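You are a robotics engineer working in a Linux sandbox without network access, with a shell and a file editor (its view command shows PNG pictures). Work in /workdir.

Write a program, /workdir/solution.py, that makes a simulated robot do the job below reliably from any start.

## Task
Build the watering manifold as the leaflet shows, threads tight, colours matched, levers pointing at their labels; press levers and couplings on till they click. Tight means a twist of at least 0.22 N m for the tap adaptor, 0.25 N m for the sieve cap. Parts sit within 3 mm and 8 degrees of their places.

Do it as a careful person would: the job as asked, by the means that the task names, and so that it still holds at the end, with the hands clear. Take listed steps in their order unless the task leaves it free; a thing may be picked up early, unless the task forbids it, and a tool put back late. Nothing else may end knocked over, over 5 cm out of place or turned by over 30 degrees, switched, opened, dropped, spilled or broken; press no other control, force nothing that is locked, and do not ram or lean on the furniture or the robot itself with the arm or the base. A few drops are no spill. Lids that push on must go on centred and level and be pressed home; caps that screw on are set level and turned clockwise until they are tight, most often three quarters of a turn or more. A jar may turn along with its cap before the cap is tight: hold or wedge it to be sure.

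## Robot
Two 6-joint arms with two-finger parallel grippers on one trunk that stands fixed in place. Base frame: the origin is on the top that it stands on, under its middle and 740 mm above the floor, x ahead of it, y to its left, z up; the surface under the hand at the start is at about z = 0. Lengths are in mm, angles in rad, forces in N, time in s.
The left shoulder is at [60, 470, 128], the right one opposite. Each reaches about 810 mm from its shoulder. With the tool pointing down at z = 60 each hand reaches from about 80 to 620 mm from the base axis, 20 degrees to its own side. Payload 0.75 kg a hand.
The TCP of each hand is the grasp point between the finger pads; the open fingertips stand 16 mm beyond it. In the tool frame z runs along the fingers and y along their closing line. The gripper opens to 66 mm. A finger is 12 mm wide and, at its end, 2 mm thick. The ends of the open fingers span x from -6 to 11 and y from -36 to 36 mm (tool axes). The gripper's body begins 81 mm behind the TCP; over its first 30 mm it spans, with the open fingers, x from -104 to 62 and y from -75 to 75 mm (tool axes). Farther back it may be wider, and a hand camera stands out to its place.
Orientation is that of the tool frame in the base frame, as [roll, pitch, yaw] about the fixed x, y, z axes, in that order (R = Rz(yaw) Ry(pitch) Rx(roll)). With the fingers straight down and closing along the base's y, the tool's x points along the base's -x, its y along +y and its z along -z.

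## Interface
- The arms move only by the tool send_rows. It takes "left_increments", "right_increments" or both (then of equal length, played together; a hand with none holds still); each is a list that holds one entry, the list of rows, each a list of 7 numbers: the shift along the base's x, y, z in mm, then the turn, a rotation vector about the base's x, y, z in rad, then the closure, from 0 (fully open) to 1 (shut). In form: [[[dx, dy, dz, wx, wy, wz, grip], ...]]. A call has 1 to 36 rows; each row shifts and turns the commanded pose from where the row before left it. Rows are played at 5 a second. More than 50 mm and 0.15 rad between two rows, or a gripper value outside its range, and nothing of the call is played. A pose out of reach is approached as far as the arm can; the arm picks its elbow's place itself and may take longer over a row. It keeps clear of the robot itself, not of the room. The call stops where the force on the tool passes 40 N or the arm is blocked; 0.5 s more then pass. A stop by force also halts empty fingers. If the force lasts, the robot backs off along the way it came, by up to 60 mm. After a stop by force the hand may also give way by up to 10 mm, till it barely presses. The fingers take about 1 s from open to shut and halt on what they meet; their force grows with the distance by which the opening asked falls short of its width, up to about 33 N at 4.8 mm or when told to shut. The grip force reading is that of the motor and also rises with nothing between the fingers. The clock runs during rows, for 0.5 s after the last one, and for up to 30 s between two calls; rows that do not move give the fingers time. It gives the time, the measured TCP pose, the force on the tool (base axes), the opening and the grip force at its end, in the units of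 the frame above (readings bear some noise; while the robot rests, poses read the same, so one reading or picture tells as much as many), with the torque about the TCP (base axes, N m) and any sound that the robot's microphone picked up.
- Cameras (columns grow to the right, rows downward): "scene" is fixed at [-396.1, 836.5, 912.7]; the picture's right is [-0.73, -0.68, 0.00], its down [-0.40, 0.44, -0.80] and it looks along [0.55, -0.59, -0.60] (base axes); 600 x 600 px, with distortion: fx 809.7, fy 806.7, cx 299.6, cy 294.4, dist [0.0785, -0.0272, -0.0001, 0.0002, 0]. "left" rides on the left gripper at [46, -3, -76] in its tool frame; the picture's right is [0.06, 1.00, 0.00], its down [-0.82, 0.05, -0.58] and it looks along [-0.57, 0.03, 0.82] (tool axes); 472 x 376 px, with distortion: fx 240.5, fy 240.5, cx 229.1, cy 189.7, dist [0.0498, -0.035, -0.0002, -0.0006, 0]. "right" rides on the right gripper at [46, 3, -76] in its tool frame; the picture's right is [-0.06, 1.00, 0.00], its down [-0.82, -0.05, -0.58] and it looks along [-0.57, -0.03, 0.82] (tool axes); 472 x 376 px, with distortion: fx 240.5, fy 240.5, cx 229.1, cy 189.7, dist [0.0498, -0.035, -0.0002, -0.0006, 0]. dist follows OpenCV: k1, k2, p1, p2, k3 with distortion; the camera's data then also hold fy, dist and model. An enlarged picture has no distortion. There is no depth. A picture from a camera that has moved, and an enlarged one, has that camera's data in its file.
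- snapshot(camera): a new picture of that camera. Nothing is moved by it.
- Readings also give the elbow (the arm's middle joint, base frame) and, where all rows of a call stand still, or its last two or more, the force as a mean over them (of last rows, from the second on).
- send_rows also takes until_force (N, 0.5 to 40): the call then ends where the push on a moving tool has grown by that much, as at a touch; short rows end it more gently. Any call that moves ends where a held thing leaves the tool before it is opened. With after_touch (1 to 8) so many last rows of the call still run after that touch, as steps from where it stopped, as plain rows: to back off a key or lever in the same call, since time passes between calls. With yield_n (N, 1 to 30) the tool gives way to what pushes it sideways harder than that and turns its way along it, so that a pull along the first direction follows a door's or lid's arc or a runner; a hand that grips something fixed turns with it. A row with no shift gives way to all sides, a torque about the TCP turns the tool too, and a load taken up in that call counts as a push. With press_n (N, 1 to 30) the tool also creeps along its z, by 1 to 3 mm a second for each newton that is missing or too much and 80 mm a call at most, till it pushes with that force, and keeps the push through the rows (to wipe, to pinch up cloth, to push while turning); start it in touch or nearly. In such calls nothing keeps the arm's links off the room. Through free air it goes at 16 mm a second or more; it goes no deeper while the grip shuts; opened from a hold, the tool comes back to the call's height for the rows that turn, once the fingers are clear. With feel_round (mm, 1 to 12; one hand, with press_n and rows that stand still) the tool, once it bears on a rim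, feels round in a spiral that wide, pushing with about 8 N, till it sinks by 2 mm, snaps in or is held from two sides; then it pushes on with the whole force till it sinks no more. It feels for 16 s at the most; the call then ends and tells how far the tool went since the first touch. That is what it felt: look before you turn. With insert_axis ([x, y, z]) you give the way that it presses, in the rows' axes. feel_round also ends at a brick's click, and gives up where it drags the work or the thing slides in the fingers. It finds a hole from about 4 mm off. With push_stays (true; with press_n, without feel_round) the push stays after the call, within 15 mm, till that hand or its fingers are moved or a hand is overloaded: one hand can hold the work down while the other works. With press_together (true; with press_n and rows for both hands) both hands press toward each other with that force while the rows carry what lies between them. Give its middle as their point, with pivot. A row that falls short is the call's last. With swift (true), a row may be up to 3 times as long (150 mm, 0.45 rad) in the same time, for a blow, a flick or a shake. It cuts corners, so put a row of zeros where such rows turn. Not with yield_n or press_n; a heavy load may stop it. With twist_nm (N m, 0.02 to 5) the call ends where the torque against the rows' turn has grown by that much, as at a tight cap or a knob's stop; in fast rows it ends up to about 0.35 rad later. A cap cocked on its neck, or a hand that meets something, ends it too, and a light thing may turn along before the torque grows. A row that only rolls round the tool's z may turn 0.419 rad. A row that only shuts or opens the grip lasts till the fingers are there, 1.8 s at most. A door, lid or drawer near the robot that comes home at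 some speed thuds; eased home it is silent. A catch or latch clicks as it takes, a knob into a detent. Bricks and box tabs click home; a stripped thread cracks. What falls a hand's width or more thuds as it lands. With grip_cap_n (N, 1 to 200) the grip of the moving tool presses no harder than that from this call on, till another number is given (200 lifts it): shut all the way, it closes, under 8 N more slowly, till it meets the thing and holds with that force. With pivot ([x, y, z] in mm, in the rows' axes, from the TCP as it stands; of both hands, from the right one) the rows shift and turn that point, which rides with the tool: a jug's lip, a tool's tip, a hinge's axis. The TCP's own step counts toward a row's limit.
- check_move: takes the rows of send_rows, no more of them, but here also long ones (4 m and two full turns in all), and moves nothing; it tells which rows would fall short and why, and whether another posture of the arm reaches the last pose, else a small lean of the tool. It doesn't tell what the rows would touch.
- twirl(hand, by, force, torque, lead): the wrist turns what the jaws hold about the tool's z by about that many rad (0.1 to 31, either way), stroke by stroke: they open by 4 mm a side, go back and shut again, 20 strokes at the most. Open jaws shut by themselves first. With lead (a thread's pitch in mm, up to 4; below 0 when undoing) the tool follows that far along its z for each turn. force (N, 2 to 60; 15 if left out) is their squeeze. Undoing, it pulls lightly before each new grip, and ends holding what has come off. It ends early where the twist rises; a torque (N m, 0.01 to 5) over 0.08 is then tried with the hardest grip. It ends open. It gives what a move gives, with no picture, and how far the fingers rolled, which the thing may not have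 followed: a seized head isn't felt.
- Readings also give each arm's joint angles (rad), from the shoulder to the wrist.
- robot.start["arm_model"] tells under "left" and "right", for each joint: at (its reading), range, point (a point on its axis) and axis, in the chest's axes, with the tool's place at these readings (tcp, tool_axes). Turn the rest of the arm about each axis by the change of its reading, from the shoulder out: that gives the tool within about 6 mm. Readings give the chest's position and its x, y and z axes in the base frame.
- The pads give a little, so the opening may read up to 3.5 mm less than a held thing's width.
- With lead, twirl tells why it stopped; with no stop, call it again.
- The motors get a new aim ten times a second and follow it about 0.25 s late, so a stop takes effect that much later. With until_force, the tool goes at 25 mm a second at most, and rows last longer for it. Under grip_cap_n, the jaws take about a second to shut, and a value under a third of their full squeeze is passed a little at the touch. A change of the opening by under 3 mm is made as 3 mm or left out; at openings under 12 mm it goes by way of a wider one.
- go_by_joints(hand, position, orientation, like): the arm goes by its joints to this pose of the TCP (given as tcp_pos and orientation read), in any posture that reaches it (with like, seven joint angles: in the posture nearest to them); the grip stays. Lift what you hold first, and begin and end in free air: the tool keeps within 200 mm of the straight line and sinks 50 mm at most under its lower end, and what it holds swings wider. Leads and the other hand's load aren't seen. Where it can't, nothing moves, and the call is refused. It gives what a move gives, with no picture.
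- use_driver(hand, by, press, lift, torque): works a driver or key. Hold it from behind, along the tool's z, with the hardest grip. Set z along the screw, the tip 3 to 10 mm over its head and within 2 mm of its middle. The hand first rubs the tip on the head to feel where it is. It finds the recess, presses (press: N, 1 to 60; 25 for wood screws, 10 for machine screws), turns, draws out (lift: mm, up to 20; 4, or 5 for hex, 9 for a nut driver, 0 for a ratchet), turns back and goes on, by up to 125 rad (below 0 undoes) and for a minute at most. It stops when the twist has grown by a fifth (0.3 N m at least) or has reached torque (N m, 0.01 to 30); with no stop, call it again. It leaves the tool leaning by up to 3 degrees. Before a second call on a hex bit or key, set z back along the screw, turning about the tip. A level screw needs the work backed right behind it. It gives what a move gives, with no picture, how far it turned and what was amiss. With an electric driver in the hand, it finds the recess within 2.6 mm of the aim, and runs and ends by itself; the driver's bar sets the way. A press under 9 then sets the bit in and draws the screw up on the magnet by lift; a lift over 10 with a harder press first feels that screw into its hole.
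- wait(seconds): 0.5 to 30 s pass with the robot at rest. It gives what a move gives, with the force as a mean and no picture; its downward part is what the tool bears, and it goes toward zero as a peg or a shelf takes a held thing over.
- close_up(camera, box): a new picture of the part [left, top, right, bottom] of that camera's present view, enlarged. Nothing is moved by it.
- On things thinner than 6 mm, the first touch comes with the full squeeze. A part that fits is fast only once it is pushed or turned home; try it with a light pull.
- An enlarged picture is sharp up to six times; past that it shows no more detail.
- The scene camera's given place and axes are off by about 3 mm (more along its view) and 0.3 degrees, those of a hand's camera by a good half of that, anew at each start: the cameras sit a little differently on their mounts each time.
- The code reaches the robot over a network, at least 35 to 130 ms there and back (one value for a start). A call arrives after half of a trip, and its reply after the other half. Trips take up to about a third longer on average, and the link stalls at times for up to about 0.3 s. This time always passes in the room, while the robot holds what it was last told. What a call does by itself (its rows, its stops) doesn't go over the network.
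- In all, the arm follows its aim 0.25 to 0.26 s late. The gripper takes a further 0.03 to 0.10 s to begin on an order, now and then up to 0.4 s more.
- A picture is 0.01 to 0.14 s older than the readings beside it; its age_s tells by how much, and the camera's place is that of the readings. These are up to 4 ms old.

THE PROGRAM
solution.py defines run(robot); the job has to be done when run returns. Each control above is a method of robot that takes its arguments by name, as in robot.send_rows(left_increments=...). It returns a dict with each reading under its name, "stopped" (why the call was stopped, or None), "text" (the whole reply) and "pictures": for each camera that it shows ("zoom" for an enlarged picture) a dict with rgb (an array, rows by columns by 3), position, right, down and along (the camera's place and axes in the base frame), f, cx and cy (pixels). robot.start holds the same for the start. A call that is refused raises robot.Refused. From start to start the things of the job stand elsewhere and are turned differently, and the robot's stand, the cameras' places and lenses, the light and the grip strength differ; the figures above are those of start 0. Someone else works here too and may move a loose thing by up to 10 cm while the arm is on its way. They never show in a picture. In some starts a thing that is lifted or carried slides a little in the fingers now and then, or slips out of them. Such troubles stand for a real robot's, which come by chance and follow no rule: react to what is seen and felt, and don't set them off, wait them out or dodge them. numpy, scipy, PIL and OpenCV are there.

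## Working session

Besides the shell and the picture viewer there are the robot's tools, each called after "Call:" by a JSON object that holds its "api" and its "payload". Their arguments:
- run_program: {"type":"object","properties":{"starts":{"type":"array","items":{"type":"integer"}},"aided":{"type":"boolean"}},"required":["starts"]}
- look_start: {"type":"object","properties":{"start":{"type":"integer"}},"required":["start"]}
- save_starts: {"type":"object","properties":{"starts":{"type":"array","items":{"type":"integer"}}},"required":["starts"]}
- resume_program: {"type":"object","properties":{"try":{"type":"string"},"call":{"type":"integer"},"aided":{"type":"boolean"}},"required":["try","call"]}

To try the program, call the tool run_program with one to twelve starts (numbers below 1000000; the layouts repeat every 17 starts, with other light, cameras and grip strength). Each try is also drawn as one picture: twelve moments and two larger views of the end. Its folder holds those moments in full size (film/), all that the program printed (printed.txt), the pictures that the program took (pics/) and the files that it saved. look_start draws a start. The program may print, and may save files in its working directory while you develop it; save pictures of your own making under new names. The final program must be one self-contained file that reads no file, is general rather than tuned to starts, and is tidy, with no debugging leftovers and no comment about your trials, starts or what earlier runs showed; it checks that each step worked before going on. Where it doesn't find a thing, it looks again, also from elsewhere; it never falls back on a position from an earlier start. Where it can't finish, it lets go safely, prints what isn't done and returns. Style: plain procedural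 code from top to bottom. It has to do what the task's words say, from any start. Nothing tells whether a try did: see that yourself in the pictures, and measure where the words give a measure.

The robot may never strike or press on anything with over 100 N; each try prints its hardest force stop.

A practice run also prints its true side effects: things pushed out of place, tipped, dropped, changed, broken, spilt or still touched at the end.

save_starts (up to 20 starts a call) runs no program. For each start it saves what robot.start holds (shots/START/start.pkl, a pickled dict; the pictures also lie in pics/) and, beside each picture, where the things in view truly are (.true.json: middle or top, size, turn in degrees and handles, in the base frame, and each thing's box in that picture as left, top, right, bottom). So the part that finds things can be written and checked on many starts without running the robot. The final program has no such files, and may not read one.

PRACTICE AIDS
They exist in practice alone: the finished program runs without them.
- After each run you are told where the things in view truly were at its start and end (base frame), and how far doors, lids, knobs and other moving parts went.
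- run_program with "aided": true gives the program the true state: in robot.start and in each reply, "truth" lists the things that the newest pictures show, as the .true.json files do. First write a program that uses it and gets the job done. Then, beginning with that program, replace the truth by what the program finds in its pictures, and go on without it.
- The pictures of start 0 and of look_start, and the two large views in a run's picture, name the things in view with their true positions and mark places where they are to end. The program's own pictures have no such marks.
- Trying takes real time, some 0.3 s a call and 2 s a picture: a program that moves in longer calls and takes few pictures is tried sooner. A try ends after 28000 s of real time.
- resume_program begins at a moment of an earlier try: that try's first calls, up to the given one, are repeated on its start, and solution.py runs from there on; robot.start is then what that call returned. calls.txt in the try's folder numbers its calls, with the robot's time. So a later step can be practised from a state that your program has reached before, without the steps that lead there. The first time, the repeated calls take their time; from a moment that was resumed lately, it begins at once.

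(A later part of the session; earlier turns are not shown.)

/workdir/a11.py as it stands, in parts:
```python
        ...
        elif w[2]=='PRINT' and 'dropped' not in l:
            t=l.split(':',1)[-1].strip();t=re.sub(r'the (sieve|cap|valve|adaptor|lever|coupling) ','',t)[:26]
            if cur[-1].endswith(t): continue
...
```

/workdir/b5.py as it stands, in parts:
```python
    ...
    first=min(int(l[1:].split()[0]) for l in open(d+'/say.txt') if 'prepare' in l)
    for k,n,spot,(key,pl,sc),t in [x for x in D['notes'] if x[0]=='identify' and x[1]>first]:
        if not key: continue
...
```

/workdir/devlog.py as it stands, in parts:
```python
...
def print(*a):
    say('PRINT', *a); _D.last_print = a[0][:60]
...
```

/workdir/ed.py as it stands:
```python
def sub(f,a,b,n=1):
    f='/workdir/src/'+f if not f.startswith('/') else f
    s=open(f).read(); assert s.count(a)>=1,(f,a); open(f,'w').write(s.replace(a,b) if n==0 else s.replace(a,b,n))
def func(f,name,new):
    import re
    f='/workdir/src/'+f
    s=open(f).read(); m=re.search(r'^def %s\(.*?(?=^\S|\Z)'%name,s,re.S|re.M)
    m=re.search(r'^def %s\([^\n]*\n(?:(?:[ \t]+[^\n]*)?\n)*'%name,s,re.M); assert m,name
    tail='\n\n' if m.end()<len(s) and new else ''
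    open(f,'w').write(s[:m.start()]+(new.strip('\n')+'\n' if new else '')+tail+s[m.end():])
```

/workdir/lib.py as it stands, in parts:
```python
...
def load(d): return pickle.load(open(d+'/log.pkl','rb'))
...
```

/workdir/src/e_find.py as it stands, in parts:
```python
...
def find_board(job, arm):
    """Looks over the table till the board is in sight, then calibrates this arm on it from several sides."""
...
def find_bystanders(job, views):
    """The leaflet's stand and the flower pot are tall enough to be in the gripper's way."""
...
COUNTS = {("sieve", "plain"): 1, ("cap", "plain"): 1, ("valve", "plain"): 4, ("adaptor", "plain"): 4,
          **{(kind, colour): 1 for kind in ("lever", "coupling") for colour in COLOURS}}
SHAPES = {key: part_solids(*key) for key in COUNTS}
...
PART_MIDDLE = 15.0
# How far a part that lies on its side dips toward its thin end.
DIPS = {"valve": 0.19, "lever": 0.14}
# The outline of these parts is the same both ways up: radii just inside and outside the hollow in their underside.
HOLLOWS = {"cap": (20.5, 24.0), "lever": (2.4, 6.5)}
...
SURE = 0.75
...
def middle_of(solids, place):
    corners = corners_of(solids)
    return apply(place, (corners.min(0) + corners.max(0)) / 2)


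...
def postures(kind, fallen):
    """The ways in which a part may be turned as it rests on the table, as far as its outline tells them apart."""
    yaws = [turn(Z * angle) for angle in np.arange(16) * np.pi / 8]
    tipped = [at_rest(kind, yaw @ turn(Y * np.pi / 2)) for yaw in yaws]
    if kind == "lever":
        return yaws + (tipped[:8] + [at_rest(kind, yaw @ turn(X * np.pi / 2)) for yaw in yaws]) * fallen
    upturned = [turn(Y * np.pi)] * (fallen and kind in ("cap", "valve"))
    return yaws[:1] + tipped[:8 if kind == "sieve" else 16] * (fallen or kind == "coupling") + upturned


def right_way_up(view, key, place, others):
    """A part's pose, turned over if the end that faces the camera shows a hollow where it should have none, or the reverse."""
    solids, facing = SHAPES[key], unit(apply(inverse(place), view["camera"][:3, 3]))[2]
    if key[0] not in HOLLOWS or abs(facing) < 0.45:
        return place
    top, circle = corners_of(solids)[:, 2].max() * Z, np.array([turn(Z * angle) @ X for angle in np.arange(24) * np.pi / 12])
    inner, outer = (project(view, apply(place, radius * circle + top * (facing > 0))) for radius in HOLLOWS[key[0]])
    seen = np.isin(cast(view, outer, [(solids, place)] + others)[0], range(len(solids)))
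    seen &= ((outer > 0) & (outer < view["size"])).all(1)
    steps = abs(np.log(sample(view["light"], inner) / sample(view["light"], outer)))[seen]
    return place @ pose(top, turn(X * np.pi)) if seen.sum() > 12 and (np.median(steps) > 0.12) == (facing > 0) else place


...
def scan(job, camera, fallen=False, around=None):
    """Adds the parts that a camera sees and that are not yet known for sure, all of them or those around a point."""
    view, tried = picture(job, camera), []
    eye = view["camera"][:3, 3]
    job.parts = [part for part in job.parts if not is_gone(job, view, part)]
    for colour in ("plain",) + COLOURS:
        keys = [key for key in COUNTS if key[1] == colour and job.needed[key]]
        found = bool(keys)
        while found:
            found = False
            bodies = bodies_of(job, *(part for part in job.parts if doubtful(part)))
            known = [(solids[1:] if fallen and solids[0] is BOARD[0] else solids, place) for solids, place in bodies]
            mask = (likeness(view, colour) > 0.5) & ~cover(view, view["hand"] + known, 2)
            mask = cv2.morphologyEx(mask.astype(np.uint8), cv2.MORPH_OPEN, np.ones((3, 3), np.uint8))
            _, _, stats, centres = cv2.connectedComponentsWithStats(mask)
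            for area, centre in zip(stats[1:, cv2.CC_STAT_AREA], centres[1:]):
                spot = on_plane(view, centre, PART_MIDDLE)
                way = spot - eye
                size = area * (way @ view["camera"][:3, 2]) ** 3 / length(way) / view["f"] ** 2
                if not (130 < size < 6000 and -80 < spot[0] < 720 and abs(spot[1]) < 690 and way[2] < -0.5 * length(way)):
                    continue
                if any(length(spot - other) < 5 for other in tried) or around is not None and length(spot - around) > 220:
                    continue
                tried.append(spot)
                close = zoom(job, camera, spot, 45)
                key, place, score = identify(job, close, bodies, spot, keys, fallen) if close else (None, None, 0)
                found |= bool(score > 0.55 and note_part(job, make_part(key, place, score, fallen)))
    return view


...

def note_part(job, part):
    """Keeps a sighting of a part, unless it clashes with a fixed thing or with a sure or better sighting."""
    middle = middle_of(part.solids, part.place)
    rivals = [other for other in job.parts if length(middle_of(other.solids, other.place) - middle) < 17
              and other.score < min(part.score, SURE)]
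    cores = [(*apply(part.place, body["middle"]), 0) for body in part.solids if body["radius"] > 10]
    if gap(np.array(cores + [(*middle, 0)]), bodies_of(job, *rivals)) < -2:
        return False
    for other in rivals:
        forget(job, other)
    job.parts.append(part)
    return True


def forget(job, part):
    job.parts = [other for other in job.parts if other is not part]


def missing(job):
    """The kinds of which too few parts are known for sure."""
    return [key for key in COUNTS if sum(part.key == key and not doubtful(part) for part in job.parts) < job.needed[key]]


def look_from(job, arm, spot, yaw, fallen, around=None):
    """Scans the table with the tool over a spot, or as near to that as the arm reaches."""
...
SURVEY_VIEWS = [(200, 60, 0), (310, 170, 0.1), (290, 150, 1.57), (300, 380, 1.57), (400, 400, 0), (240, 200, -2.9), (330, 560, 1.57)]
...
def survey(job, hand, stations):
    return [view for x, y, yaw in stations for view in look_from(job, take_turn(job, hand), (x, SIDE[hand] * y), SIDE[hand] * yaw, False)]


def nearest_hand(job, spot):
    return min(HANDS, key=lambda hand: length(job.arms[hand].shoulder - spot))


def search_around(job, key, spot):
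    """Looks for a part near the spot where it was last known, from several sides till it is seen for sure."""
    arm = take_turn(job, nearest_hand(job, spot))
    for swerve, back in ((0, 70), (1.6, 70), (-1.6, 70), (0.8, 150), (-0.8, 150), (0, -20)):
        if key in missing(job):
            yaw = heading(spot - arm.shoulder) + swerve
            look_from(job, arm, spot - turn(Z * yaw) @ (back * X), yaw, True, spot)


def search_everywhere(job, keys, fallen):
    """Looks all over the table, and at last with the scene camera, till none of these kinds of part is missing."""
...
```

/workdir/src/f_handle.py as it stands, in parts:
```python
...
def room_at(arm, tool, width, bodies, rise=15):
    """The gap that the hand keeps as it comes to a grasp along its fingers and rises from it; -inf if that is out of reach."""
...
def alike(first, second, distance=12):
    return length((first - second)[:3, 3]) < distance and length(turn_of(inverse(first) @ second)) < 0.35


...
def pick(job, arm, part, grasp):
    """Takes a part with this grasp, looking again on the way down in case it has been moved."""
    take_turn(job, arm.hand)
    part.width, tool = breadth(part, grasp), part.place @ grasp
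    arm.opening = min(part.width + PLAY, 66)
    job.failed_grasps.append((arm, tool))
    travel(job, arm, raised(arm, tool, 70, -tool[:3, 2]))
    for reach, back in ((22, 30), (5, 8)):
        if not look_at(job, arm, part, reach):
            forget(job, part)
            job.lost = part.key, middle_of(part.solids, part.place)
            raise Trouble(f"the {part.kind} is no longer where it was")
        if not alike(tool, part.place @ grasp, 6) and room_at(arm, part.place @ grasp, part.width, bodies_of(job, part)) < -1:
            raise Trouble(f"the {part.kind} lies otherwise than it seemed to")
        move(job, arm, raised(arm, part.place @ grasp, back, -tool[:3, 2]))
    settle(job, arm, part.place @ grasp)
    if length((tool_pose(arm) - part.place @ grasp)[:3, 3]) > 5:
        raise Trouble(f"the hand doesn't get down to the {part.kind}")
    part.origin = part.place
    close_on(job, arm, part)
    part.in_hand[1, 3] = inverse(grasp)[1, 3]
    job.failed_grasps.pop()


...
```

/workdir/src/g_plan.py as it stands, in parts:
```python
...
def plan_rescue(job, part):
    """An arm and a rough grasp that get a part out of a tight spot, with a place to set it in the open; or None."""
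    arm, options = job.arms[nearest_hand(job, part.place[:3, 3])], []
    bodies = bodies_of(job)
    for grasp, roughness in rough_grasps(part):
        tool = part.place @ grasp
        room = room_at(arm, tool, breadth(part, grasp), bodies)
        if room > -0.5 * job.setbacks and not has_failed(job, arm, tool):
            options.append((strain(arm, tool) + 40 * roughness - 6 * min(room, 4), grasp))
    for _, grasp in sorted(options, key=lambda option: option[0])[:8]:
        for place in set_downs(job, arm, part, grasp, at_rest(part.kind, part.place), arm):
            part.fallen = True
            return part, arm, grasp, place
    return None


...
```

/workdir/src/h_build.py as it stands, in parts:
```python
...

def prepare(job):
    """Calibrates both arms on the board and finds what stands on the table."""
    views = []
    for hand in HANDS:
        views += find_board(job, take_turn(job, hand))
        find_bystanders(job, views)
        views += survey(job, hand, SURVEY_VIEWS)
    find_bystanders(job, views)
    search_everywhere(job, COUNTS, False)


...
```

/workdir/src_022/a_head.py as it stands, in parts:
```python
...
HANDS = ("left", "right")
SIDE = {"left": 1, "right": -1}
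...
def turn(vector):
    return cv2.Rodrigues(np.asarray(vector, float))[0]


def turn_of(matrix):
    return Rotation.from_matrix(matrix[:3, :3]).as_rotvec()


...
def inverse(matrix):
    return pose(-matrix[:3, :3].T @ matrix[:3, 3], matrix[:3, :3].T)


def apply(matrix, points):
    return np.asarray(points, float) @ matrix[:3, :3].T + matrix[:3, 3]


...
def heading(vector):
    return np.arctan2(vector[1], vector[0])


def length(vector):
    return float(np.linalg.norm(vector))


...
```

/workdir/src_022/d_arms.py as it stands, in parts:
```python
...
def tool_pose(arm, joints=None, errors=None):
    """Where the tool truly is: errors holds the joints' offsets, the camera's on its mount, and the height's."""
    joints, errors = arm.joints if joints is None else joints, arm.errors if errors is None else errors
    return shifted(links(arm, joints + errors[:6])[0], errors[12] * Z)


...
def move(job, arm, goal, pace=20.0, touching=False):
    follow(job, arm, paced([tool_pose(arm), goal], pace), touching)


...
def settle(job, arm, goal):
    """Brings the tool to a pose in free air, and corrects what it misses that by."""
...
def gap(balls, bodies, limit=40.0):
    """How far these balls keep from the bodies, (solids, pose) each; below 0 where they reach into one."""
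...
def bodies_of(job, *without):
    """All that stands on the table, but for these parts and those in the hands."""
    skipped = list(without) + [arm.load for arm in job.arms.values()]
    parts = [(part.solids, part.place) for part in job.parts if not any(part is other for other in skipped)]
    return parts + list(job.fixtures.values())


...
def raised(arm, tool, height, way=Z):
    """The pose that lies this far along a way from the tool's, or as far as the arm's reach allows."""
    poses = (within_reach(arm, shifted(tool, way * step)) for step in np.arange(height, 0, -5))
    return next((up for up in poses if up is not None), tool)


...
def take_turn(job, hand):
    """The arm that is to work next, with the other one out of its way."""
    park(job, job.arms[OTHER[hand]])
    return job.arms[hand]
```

```bash
cd /workdir && export OMP_NUM_THREADS=1; cat > e_tmp.py <<'E'
from ed import *
func('e_find.py','note_part','''def note_part(job, part):
    """Keeps a sighting of a part, unless it clashes with a fixed thing or with a sure or better sighting."""
    middle = middle_of(part.solids, part.place)
    rivals = [other for other in job.parts if length(middle_of(other.solids, other.place) - middle) < 17]
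    cores = [(*apply(part.place, body["middle"]), 0) for body in part.solids if body["radius"] > 10] + [(*middle, 0)]
    if any(other.score >= min(part.score, SURE) for other in rivals) or gap(np.array(cores), bodies_of(job, *rivals)) < -2:
        return False
    for other in rivals:
        forget(job, other)
    job.parts.append(part)
    return True''')
sub('e_find.py','abs(facing) < 0.45','abs(facing) < 0.6')
func('e_find.py','survey','''def survey(job, hand):
    arm, side = take_turn(job, hand), SIDE[hand]
    return [view for x, y, yaw in SURVEY_VIEWS for view in look_from(job, arm, (x, side * y), side * yaw, False)]''')
func('e_find.py','search_around','''def search_around(job, key, spot):
    """Looks for a part near the spot where it was last known, from several sides till it is seen for sure."""
    arm = take_turn(job, nearest_hand(job, spot))
    for swerve, back in ((0, 70), (1.6, 70), (-1.6, 70), (0.8, 150), (-0.8, 150), (0, -20)):
        yaw = heading(spot - arm.shoulder) + swerve
        look_from(job, arm, spot - turn(Z * yaw) @ (back * X), yaw, True, spot)
        if key not in missing(job):
            return''')
func('h_build.py','prepare','''def prepare(job):
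    """Calibrates both arms on the board, and only then, with the frame settled, finds what stands on the table."""
    views = {}
    for hand in HANDS:
        views[hand] = find_board(job, take_turn(job, hand))
        find_bystanders(job, sum(views.values(), []))
    find_bystanders(job, views["right"] + survey(job, "right") + survey(job, "left"))
    search_everywhere(job, COUNTS, False)''')
sub('f_handle.py','''        if not alike(tool, part.place @ grasp, 6) and room_at(arm, part.place @ grasp, part.width, bodies_of(job, part)) < -1:
            raise''','''        found = part.place @ grasp
        turned_over = length(turn_of(inverse(tool) @ found)) > 0.7
        if turned_over or not alike(tool, found, 6) and room_at(arm, found, part.width, bodies_of(job, part)) < -1:
            raise''')
sub('f_handle.py','''        move(job, arm, raised(arm, part.place @ grasp, back, -tool[:3, 2]))
    settle(job, arm, part.place @ grasp)
    if length((tool_pose(arm) - part.place @ grasp)[:3, 3]) > 5:''','''        move(job, arm, raised(arm, found, back, -tool[:3, 2]))
    settle(job, arm, found)
    if length((tool_pose(arm) - found)[:3, 3]) > 5:''')
sub('g_plan.py','room > -0.5 * job.setbacks','room > -min(job.setbacks, 6)')
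E
python3 e_tmp.py; ./mk.sh;  show(){ awk -v a=$2 -v b=$3 '{n=substr($1,2)+0; if(n>=a&&n<=b) print}' runs/025_start$1/say.txt | cut -c1-190; echo; }; show 115 111 135; show 104 1172 1202; show 104 1253 1300 | grep -v -E "look_in|sight_seat |sink|grip_anew"; show 108 2137 2175 | grep -v -E "look_in|sight_seat |sink|grip_anew"; grep -h "PRINT" runs/025*/say.txt | grep -v -E "dropped|built" | sed 's/.*: //' | sed -E 's/the (sieve|cap|valve|adaptor|lever|coupling)/X/' | cut -c1-50| sort | uniq -c
```

```text
[111 172s] prepare [] 18 ['board', 'leaflet', 'left', 'post', 'pot', 'right', 'tray'] cpu 44
[111 172s] choose ===== sieve [ 58.13 277.85  -0.45] {'left': [0.0, -0.25, 0.25]}
[119 183s] pick left [ 59.09 280.27  -0.68] w 29.6 q [-1.58 -0.38  2.59 -0.01  0.89 -1.63]
[121 184s] look_in_hand   True [ 0.97  0.85 50.8 ] [-0.   -0.01 -1.  ] 0.89
[122 187s]    !! heard: thud
[123 188s] DROP ('sieve', 'plain') from [282.91 178.28 104.91] board [-72.86 168.59 104.91]
[124 190s]    !! heard: thud
[124 190s] PRINT sieve: dropped

[1172 1500s] sight_seated adaptor of the yellow outlet [ 0.17 -0.31  0.12] [ 0.  0. -0.] 0.77
[1172 1500s] choose ===== adaptor of the blue outlet [528.93 158.31   2.78] {'right': [0.0]}
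[1172 1500s] plan_move ('adaptor', 'plain') left [125.   0.   0.] tips 0 q [-1.47  0.55  1.48  0.09  1.12 -2.08]
[1175 1508s] PRINT adaptor of the blue outlet: the adaptor is no longer where it was
[1201 1551s] note_part ('adaptor', 'plain') [ 187.69 -128.88   25.16] up [-0.99  0.06  0.12] 0.77
[1201 1551s] recover [] cpu 6
[1201 1551s] choose ===== adaptor of the blue outlet [540.15 177.81   1.99] {'right': [0.0]}
[1201 1551s] plan_move ('adaptor', 'plain') left [125.  -0.   0.] tips 0 q [-1.47  0.55  1.48  0.09  1.12 -0.77]

[1253 1634s] note_part ('adaptor', 'plain') [147.29 -47.24  28.18] up [-0.97 -0.09  0.24] 0.82
[1253 1634s] recover [] cpu 6
[1253 1634s] choose ===== adaptor of the blue outlet [158.4  -29.45  23.  ] {'right': [0.0]}
[1253 1634s] plan_move ('adaptor', 'plain') right [125. -50.   0.] tips 0 q [ 1.2   0.93  1.04  0.49  1.97 -2.6 ]
[1255 1641s] PRINT adaptor of the blue outlet: the adaptor is no longer where it was
[1268 1665s] note_part ('adaptor', 'plain') [138.68 -35.84  28.3 ] up [-0.99 -0.06 -0.15] 0.61
[1272 1671s] note_part ('adaptor', 'plain') [143.38 -37.92  18.5 ] up [-0.86 -0.06 -0.5 ] 0.88
[1272 1671s] recover [] cpu 9
[1272 1671s] choose ===== adaptor of the blue outlet [ 167.81 -120.85   22.58] {'right': [0.0]}
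[1272 1671s] plan_move ('adaptor', 'plain') left [149.81  46.6   18.71] tips 1 q [-1.38  0.32  1.87  0.01  0.72  0.29]
[1280 1691s] pick left [ 168.24 -130.79   19.6 ] w 35.8 q [-1.52  0.97  0.71  0.43  1.3  -1.11]
[1291 1704s] put_down [149.81  46.6   18.71]
[1291 1704s] plan_move ('adaptor', 'plain') right [ 150. -100.    0.] tips 0 q [ 1.76  0.28  2.32 -1.42  0.89  2.4 ]

[2137 2835s] DROP ('coupling', 'orange') from [322.31 -24.96 132.51] board [-33.11 -85.05 132.51]
[2138 2836s] PRINT coupling of the orange outlet: dropped
[2142 2840s] note_part ('coupling', 'orange') [181.89 -26.72  17.07] up [-1. -0. -0.] 0.6
[2144 2840s] sight_seated coupling of the orange outlet None 0.0
[2146 2840s] sight_seated coupling of the orange outlet None 0.0
[2146 2840s] recover []
[2146 2840s] choose ===== coupling of the orange outlet [206.6  -30.53  17.11] {'left': [-0.25, 0.25], 'right': [0.0, -0.25, 0.25]}
[2146 2840s] plan_move ('coupling', 'orange') left [162.97  71.37  15.1 ] tips 1 q [-1.36  0.38  1.76  0.01  0.95 -2.41]
[2151 2852s] PRINT coupling of the orange outlet: the coupling is no longer where it was
[2158 2864s] note_part ('coupling', 'orange') [181.85 -26.87  13.4 ] up [-0.98 -0.02 -0.22] 0.93
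[2158 2864s] recover []
[2158 2864s] choose ===== coupling of the orange outlet [205.75 -31.79  18.83] {'left': [-0.25, 0.25], 'right': [0.0, -0.25, 0.25]}
[2158 2864s] plan_move ('coupling', 'orange') left [164.03  70.69  15.1 ] tips 1 q [-1.26  0.3   1.91 -0.27  0.74  1.06]
[2169 2885s] pick left [205.96 -30.49  18.26] w 28.8 q [-1.31  0.67  1.24 -0.02  1.19  2.01]

      1 X has slipped out of the fingers
     10 X is no longer where it was
      3 X lies otherwise than it seemed to
     11 no sieve is to be seen
      7 no way is clear to take X
      1 sieve
      1 the arm was blocked (hand on something outside); t
      2 the fingers closed to 0.0 mm on X
      1 the hand doesn't get down to X
      3 the held thing left the tool; the commanded pose i
```

```bash
cd /workdir && export OMP_NUM_THREADS=1; cat > e_tmp.py <<'E'
from ed import *
sub('e_find.py','''# How far a part that lies on its side dips toward its thin end.
DIPS = {"valve": 0.19, "lever": 0.14}
''','''# How far a part that lies on its side dips toward its thin end: these always do, and these may after a fall.
DIPS, NOSE_DIPS = {"valve": 0.19, "lever": 0.14}, {"adaptor": 0.52, "coupling": 0.21}
''')
sub('e_find.py','''    upturned = [turn(Y * np.pi)] * (fallen and kind in ("cap", "valve"))
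''','''    if fallen and kind in NOSE_DIPS:
        return yaws[:1] + tipped + [axes @ turn(Y * NOSE_DIPS[kind]) for axes in tipped]
    upturned = [turn(Y * np.pi)] * (fallen and kind in ("cap", "valve"))
''')
E
python3 e_tmp.py; ./mk.sh; grep -H -B7 "closed to 0.0" runs/025*/say.txt | cut -c6-200; sed -i "s/in D\['notes'\] if x\[0\]=='identify' and x\[1\]>first\]:/in D['notes'] if x[0]=='identify' and x[1]>first and x[3][2]>.35 and x[3][0][0] in ('adaptor','coupling')]:/" b5.py; rm v/b5_*.pkl; (python3 b5.py 025 101 104 106 107 & python3 b5.py 025 108 111 115 117; wait); python3 - <<'E'
from lib import *
O=sum((pickle.load(open(f,'rb')) for f in glob.glob('v/b5_*.pkl')),[])
for o in O:
    k,p,s=o['new'];t=o['truth']
    if abs(s-o['old'][2])>.04: print(o['d'][-3:],o['n'],o['old'][0][0],round(o['old'][2],2),o['old'][1][2,2].round(1),'>',k[0],round(s,2),p[2,2].round(1),t and (t['name'][-8:],round(length(middle_of(SHAPES[k],p)-t['centre'])),t.get('tilt')))
print(len(O),np.mean([o['cpu'] for o in O]))
E
```

```text
025_start104/say.txt-[717 914s] look_in_hand   True [-4.84 -0.96 30.1 ] [ 0.26  0.01 -0.97] 0.82
025_start104/say.txt-[718 914s] sight_seat   [ 0.08 -0.2   0.54] 0.74
025_start104/say.txt-[728 925s] sink   h -0.1 [ -0.59 -33.2   54.6 ] off [-0.65 -0.42] 13.7
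025_start104/say.txt-[732 929s] sight_seat   [ 0.01 -0.07  0.4 ] 0.72
025_start104/say.txt-[733 929s] sight_seated valve of the blue outlet [-0.5  -0.22  0.35] [0. 0. 0.] 1.0
025_start104/say.txt-[733 929s] choose ===== valve of the orange outlet [ 132.83 -326.88   22.96] {'right': [0.0, -0.25, 0.25]}
025_start104/say.txt-[733 929s] plan_move ('valve', 'plain') right [ 116.8  -108.2    10.43] tips 1 q [ 1.78  0.19  2.46 -1.71  0.75  2.48]
025_start104/say.txt:[740 939s] PRINT valve of the orange outlet: the fingers closed to 0.0 mm on the valve

025_start108/say.txt-[629 848s] look_in_hand   True [ 0.47  0.41 31.28] [-0. -0. -1.] 0.89
025_start108/say.txt-[630 848s] sight_seat   [ 0.01  0.51 -0.63] 0.86
025_start108/say.txt-[640 859s] sink   h 0.1 [-0.27 33.09 53.64] off [-0.26  0.23] 12.0
025_start108/say.txt-[644 863s] sight_seat   [ 0.17  0.15 -0.28] 0.86
025_start108/say.txt-[645 863s] sight_seated valve of the yellow outlet [-0.31 -0.15  0.56] [ 0. -0. -0.] 1.0
025_start108/say.txt-[645 863s] choose ===== valve of the red outlet [152.93 -16.13  23.22] {'left': [0.0, -0.25, 0.25]}
025_start108/say.txt-[645 863s] plan_move ('valve', 'plain') left [155.8   60.05  10.43] tips 1 q [-1.03  0.33  2.21 -1.5   0.71  2.29]
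025_start108/say.txt:[655 876s] PRINT valve of the red outlet: the fingers closed to 0.0 mm on the valve
108 832 adaptor 0.82 0.0 > adaptor 0.69 0.0 (' adaptor', 9, 89)
108 1179 adaptor 0.82 -0.0 > adaptor 0.89 0.0 (' adaptor', 9, 90)
108 1369 adaptor 0.64 0.2 > adaptor 0.82 -0.5 (' adaptor', 7, 121)
108 1372 adaptor 0.64 0.0 > adaptor 0.49 -0.5 (' adaptor', 14, 121)
108 1378 adaptor 0.46 0.5 > adaptor 0.61 -0.5 (' adaptor', 14, 121)
108 1389 adaptor 0.62 -0.2 > adaptor 0.52 -0.0 (' adaptor', 17, 121)
108 1401 adaptor 0.9 -0.5 > adaptor 0.84 -0.5 (' adaptor', 13, 121)
108 2142 coupling 0.6 -0.0 > coupling 1.0 -0.2 ('coupling', 3, 103)
111 850 adaptor 0.46 -0.1 > adaptor 0.7 -0.5 (' adaptor', 2, 121)
111 853 adaptor 0.46 -0.1 > adaptor 0.82 -0.5 (' adaptor', 2, 121)
111 1044 adaptor 0.59 0.0 > adaptor 0.86 -0.5 (' adaptor', 3, 121)
111 1049 adaptor 0.53 0.0 > adaptor 0.58 -0.5 (' adaptor', 2, 121)
111 1055 adaptor 0.84 -0.5 > adaptor 0.69 -0.5 (' adaptor', 2, 121)
111 1121 adaptor 0.44 -0.3 > adaptor 0.85 -0.5 (' adaptor', 3, 121)
111 1338 adaptor 0.48 0.2 > adaptor 0.83 -0.5 (' adaptor', 2, 121)
111 1341 adaptor 0.45 -0.2 > adaptor 0.76 -0.5 (' adaptor', 2, 121)
111 1344 adaptor 0.39 -0.2 > adaptor 0.9 -0.5 (' adaptor', 2, 121)
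111 1347 adaptor 0.44 0.3 > adaptor 0.87 -0.5 (' adaptor', 3, 121)
111 1350 adaptor 0.49 1.0 > adaptor 0.84 -0.5 (' adaptor', 2, 121)
111 1353 adaptor 0.55 0.1 > adaptor 0.87 -0.5 (' adaptor', 1, 121)
111 1371 adaptor 0.42 -0.1 > adaptor 0.86 -0.5 (' adaptor', 3, 121)
111 1382 adaptor 0.76 -0.2 > adaptor 0.61 -0.1 (' adaptor', 10, 121)
111 2131 coupling 0.91 -0.2 > coupling 0.96 -0.2 ('coupling', 1, 103)
115 2799 coupling 0.87 1.0 > coupling 0.58 1.0 ('coupling', 11, 0)
101 119 adaptor 0.5 1.0 > adaptor 0.65 1.0 (' adaptor', 7, 0)
101 190 adaptor 0.69 1.0 > adaptor 0.61 1.0 (' adaptor', 4, 0)
104 747 adaptor 0.4 -0.3 > cap 0.7 -0.3 ('ap lever', 68, 0)
104 1244 adaptor 0.57 0.4 > adaptor 0.77 -0.5 (' adaptor', 13, 121)
104 1253 adaptor 0.82 0.2 > adaptor 0.26 -0.5 (' adaptor', 6, 121)
104 1262 adaptor 0.49 0.0 > adaptor 0.79 -0.5 (' adaptor', 6, 121)
104 1265 adaptor 0.46 1.0 > adaptor 0.79 -0.5 (' adaptor', 6, 121)
104 1268 adaptor 0.61 -0.1 > adaptor 0.71 -0.5 (' adaptor', 6, 121)
104 1272 adaptor 0.88 -0.5 > adaptor 0.54 -0.7 (' adaptor', 15, 121)
107 1102 adaptor 0.39 -0.0 > adaptor 0.78 -0.5 (' adaptor', 3, 121)
107 1105 adaptor 0.52 0.1 > adaptor 0.81 -0.5 (' adaptor', 3, 121)
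107 1113 adaptor 0.35 -0.2 > adaptor 0.78 -0.5 (' adaptor', 4, 121)
107 1116 adaptor 0.59 -0.3 > adaptor 0.86 -0.5 (' adaptor', 3, 121)
107 1123 adaptor 0.38 -0.2 > adaptor 0.16 0.0 (' adaptor', 10, 121)
107 1126 adaptor 0.56 -0.2 > adaptor 0.49 -0.5 (' adaptor', 2, 121)
107 1137 adaptor 0.41 0.1 > adaptor 0.17 -0.5 (' adaptor', 15, 121)
107 1141 adaptor 0.6 -0.0 > adaptor 0.53 -0.5 (' adaptor', 3, 121)
107 1165 adaptor 0.85 -0.5 > adaptor 0.59 -0.5 (' adaptor', 4, 121)
107 1384 adaptor 0.52 -0.1 > adaptor 0.78 -0.5 (' adaptor', 5, 121)
107 1385 coupling 0.82 -0.2 > coupling 0.91 -0.2 ('coupling', 3, 103)
101 1.3568637495148514
```

```bash
cd /workdir; ls; ls runs | tail -20; wc -l src/*.py; cat mk.sh
```

```text
a1.py
a10.py
a11.py
a2.py
a3.py
a4.py
a5.py
a6.py
a7.py
a8.py
a9.py
b1.py
b2.py
b3.py
b4.py
b5.py
b6.py
b7.py
b8.py
b9.py
c1.py
c2.py
c3.py
c4.py
c5.py
dev.py
devlog.py
e1.py
e2.py
e3.py
e4.py
e_tmp.py
ed.py
g1.py
g2.pkl
g2.py
g3.py
g4.py
g5.pkl
g5.py
g6.pkl
g6.py
g7.py
gb.pkl
gp.pkl
k1.py
k2.py
k3.py
k4.py
k5.py
k6.py
kin_dev.txt
lib.py
m1.py
m2.py
m3.py
m4.py
m5.py
m6.py
m7.py
mk.sh
mont.py
p1.py
p2.py
p3.py
p4.py
pics
r1.py
runs
s1.py
s2.py
s3.py
s4.py
s5.py
shapes_dev.py
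shots
solution.py
src
src_019
src_021
src_022
start0
startkeys.txt
t.py
t2.py
t3.py
t4.py
t5.py
t6.py
v
022_start3
022_start4
022_start7
023_start35
023_start39
023_start40
023_start41
023_start43
023_start44
023_start45
023_start46
023_start48
025_start101
025_start104
025_start106
025_start107
025_start108
025_start111
025_start115
025_start117
   90 src/a_head.py
   96 src/b_shapes.py
  233 src/c_vision.py
  262 src/d_arms.py
  390 src/e_find.py
  245 src/f_handle.py
  132 src/g_plan.py
  288 src/h_build.py
 1736 total
#!/bin/bash
cd /workdir; cat src/*.py "$@" devlog.py > solution.py; python3 -c "import solution" && python3 -m pyflakes solution.py 2>/dev/null | grep -v redefinition
```

```bash
cd /workdir; cat src/a_head.py src/g_plan.py
```

```text
"""Builds the watering manifold of the leaflet: sieve, cap, valves, adaptors, levers, couplings.

Lengths are in mm and angles in rad. A pose is a 4 x 4 matrix in the base frame. Everything is found
by fitting simple solid models to the pictures; the board also serves to calibrate the two arms.
"""
import re
from itertools import islice, product
from types import SimpleNamespace

import cv2
import numpy as np
from scipy.optimize import least_squares
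from scipy.spatial import ConvexHull
from scipy.spatial.distance import cdist
from scipy.spatial.transform import Rotation

HANDS = ("left", "right")
SIDE = {"left": 1, "right": -1}
OTHER = {"left": "right", "right": "left"}
COLOURS = ("red", "yellow", "blue", "orange")
X, Y, Z = np.eye(3)
DOWN = np.diag([-1.0, 1.0, -1.0])


# ---------------------------------------------------------------- poses

def turn(vector):
    return cv2.Rodrigues(np.asarray(vector, float))[0]


def turn_of(matrix):
    return Rotation.from_matrix(matrix[:3, :3]).as_rotvec()


def pose(place=(0, 0, 0), axes=np.eye(3)):
    matrix = np.eye(4)
    matrix[:3, :3], matrix[:3, 3] = axes, place
    return matrix


def inverse(matrix):
    return pose(-matrix[:3, :3].T @ matrix[:3, 3], matrix[:3, :3].T)


def apply(matrix, points):
    return np.asarray(points, float) @ matrix[:3, :3].T + matrix[:3, 3]


def shifted(matrix, shift):
    return pose(matrix[:3, 3] + shift, matrix[:3, :3])


def heading(vector):
    return np.arctan2(vector[1], vector[0])


def length(vector):
    return float(np.linalg.norm(vector))


def unit(vectors):
    return vectors / np.maximum(np.linalg.norm(vectors, axis=-1, keepdims=True), 1e-9)


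def wrapped(angle):
    return (angle + np.pi) % (2 * np.pi) - np.pi


def solid(colour, points):
    """A convex body: its corners, and its faces as planes."""
    points = np.array(points, float)
    planes = np.unique(ConvexHull(points).equations.round(4), axis=0)
    middle = (points.min(0) + points.max(0)) / 2
    return {"colour": colour, "points": points, "planes": planes, "middle": middle,
            "radius": np.linalg.norm(points - middle, axis=1).max()}


def turned(colour, profile, x=0.0, y=0.0, sides=40):
    """A round body about z from (height, radius) pairs."""
    angles = np.arange(sides) * 2 * np.pi / sides
    return solid(colour, [(x + r * np.cos(a), y + r * np.sin(a), z) for z, r in profile for a in angles])


def block(colour, low, high, rounding=0.0):
    """A box, with its edges rounded."""
    low, high = np.array(low) + rounding, np.array(high) - rounding
    arc = unit(np.array([(i, j, 3 - i - j) for i in range(4) for j in range(4 - i)], float)) if rounding else np.zeros((1, 3))
    signs = [np.array((i, j, k)) for i in (-1, 1) for j in (-1, 1) for k in (-1, 1)]
    return solid(colour, np.vstack([np.where(s > 0, high, low) + rounding * s * arc for s in signs]))



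# ---------------------------------------------------------------- bringing a part to the arm that can fit it

def seat_pose(job, seat, board=None):
    return (job.fixtures["board"][1] if board is None else board) @ pose((*seat.spot, seat.home))


def seating(job, arm, part, grasp, seat, least_room=0.0):
    """The easiest turn of a part on its seat for an arm that holds it with this grasp; None if there is none."""
    bodies, options = bodies_of(job, part), []
    for yaw in [0.0] if part.kind == "lever" else np.arange(16) * np.pi / 8:
        turning = pose(axes=turn(Z * yaw))
        tool = seat_pose(job, seat) @ turning @ grasp
        room = room_at(arm, tool, GRIPS[part.kind][0], bodies, seat.entry - seat.home + 14)
        if room > least_room:
            options.append((strain(arm, tool) + 2 * abs(wrapped(heading(-tool[:3, 0]))) - room, turning))
    return min(options, key=lambda option: option[0], default=(0, None))[1]


def can_fit(job, arm, part, grasp, seat):
    return abs(breadth(part, grasp) - GRIPS[part.kind][0]) < 1 and seating(job, arm, part, grasp, seat) is not None


def seat_leans(job, part, seat):
    """The hands that can put a part on this seat, each with the leans of the fingers at which it can."""
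    leans = {hand: [lean for lean in PLAIN_LEANS[:1 if seat.twist else 3]
                    if any(can_fit(job, arm, part, grasp, seat) for grasp in islice(grasps(part, np.eye(4), [lean]), 6))]
             for hand, arm in job.arms.items()}
    return {hand: leans[hand] for hand in HANDS if leans[hand]}


def direct_way(job, part, place, seat):
    """An arm and a grasp that take a part from a place straight to its seat, or None. Every other try shuns tight spots."""
    tight = job.setbacks % 2 and not on_seat(job, part, seat)
    ways = clear_grasps(job, part, place, seat.leans, 6.0 * tight) if tips_left(place) == 0 else []
    return next(((arm, grasp) for arm, grasp in ways if can_fit(job, arm, part, grasp, seat)), None)


def tippings(job, part, place, hands):
    """Arms and grasps that can turn a part a quarter toward upright, with the axes that it then has."""
    axes = levelled(part.kind, place[:3, :3])
    ways = [(arm, grasp, levelled(part.kind, turn(unit(axes @ grasp[:3, 1] * [1, 1, 0]) * -np.pi / 2) @ axes))
            for arm, grasp in clear_grasps(job, part, place, dict.fromkeys(hands, [TIPPING_LEAN]))]
    return [way for way in ways if tips_left(way[2]) < tips_left(place) and (part.kind != "lever" or abs(way[2][2, 0]) < 0.5)]


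def remoteness(job, part, place, seat):
    """A rank for how much handling a part at this place still needs."""
    tips = tips_left(place)
    if tips == 0:
        return 0 if direct_way(job, part, place, seat) else 1
    return 3 * tips + (-1 if tippings(job, part, place, seat.leans) else 0 if tippings(job, part, place, HANDS) else 1)


def plan_move(job, part, seat):
    """A part with an arm, a grasp and a place on the table that leave it as near as may be to a direct way; or None."""
    moves = [way for hand in HANDS for way in tippings(job, part, part.place, [hand])[:1]]
    for hand in HANDS:
        moves += [(*way, at_rest(part.kind, part.place)) for way in clear_grasps(job, part, part.place, {hand: PLAIN_LEANS})[:3]]
    best, rank = None, remoteness(job, part, part.place, seat)
    for (arm, grasp, axes), taker in product(moves, list(seat.leans) + [None]):
        for place in set_downs(job, arm, part, grasp, axes, job.arms.get(taker, arm)):
            if rank <= max(3 * tips_left(axes) - 1, 0):
                break
            new_rank = remoteness(job, part, place, seat)
            if new_rank < rank:
                best, rank = (part, arm, grasp, place), new_rank
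    return best


def plan_rescue(job, part):
    """An arm and a rough grasp that get a part out of a tight spot, with a place to set it in the open; or None."""
    arm, options = job.arms[nearest_hand(job, part.place[:3, 3])], []
    bodies = bodies_of(job)
    for grasp, roughness in rough_grasps(part):
        tool = part.place @ grasp
        room = room_at(arm, tool, breadth(part, grasp), bodies)
        if room > -min(job.setbacks, 6) and not has_failed(job, arm, tool):
            options.append((strain(arm, tool) + 40 * roughness - 6 * min(room, 4), grasp))
    for _, grasp in sorted(options, key=lambda option: option[0])[:8]:
        for place in set_downs(job, arm, part, grasp, at_rest(part.kind, part.place), arm):
            part.fallen = True
            return part, arm, grasp, place
    return None


def plan_clearing(job, part):
    """A loose neighbour of a part that is hemmed in, with an arm, a grasp and a place to set it out of the way."""
    middle = middle_of(part.solids, part.place)
    distances = [length(middle_of(other.solids, other.place) - middle) for other in job.parts]
    for other in (job.parts[number] for number in np.argsort(distances)[1:] if distances[number] < 110):
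        for arm, grasp in clear_grasps(job, other, other.place, dict.fromkeys(HANDS, PLAIN_LEANS))[:3]:
            for place in set_downs(job, arm, other, grasp, at_rest(other.kind, other.place), arm):
                if length(place[:3, 3] - middle) > 140:
                    return other, arm, grasp, place
    job.failed_grasps.clear()
    raise Trouble(f"no way is clear to take the {part.kind}")


def choose(job, seat):
    """The handiest of the parts that suit a seat."""
    if not any(part.key == seat.key and not (doubtful(part) and job.setbacks % 5 == 4) for part in job.parts):
        search_everywhere(job, [seat.key], True)
    parts = [part for part in job.parts if part.key == seat.key]
    if not parts:
        raise Trouble(f"no {seat.name} is to be seen")
    seat.leans = seat_leans(job, parts[0], seat)
    if not seat.leans:
        raise Trouble(f"the seat of the {seat.name} is out of reach")
    trusted = sorted(parts, key=lambda part: -part.score)[:job.needed[seat.key]]
    return min(trusted, key=lambda part: (not on_seat(job, part, seat), remoteness(job, part, part.place, seat),
                                          min(length(part.place[:3, 3] - job.arms[hand].shoulder) for hand in seat.leans)))


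def on_seat(job, part, seat):
    local = inverse(seat_pose(job, seat)) @ part.place
    return length(local[:2, 3]) < 6 and local[2, 2] > 0.95 and -4 < local[2, 3] < seat.entry - seat.home + 4


def fetch(job, part, seat):
    """Stands a part up and hands it over by way of the table as needed; returns the arm that then holds it."""
    for _ in range(8):
        way = direct_way(job, part, part.place, seat)
        if way:
            pick(job, way[0], part, way[1])
            return way[0]
        moved, arm, grasp, place = plan_move(job, part, seat) or plan_rescue(job, part) or plan_clearing(job, part)
        pick(job, arm, moved, grasp)
        lift(job, arm)
        put_down(job, arm, place)
    raise Trouble(f"the {part.kind} could not be brought within reach")
```

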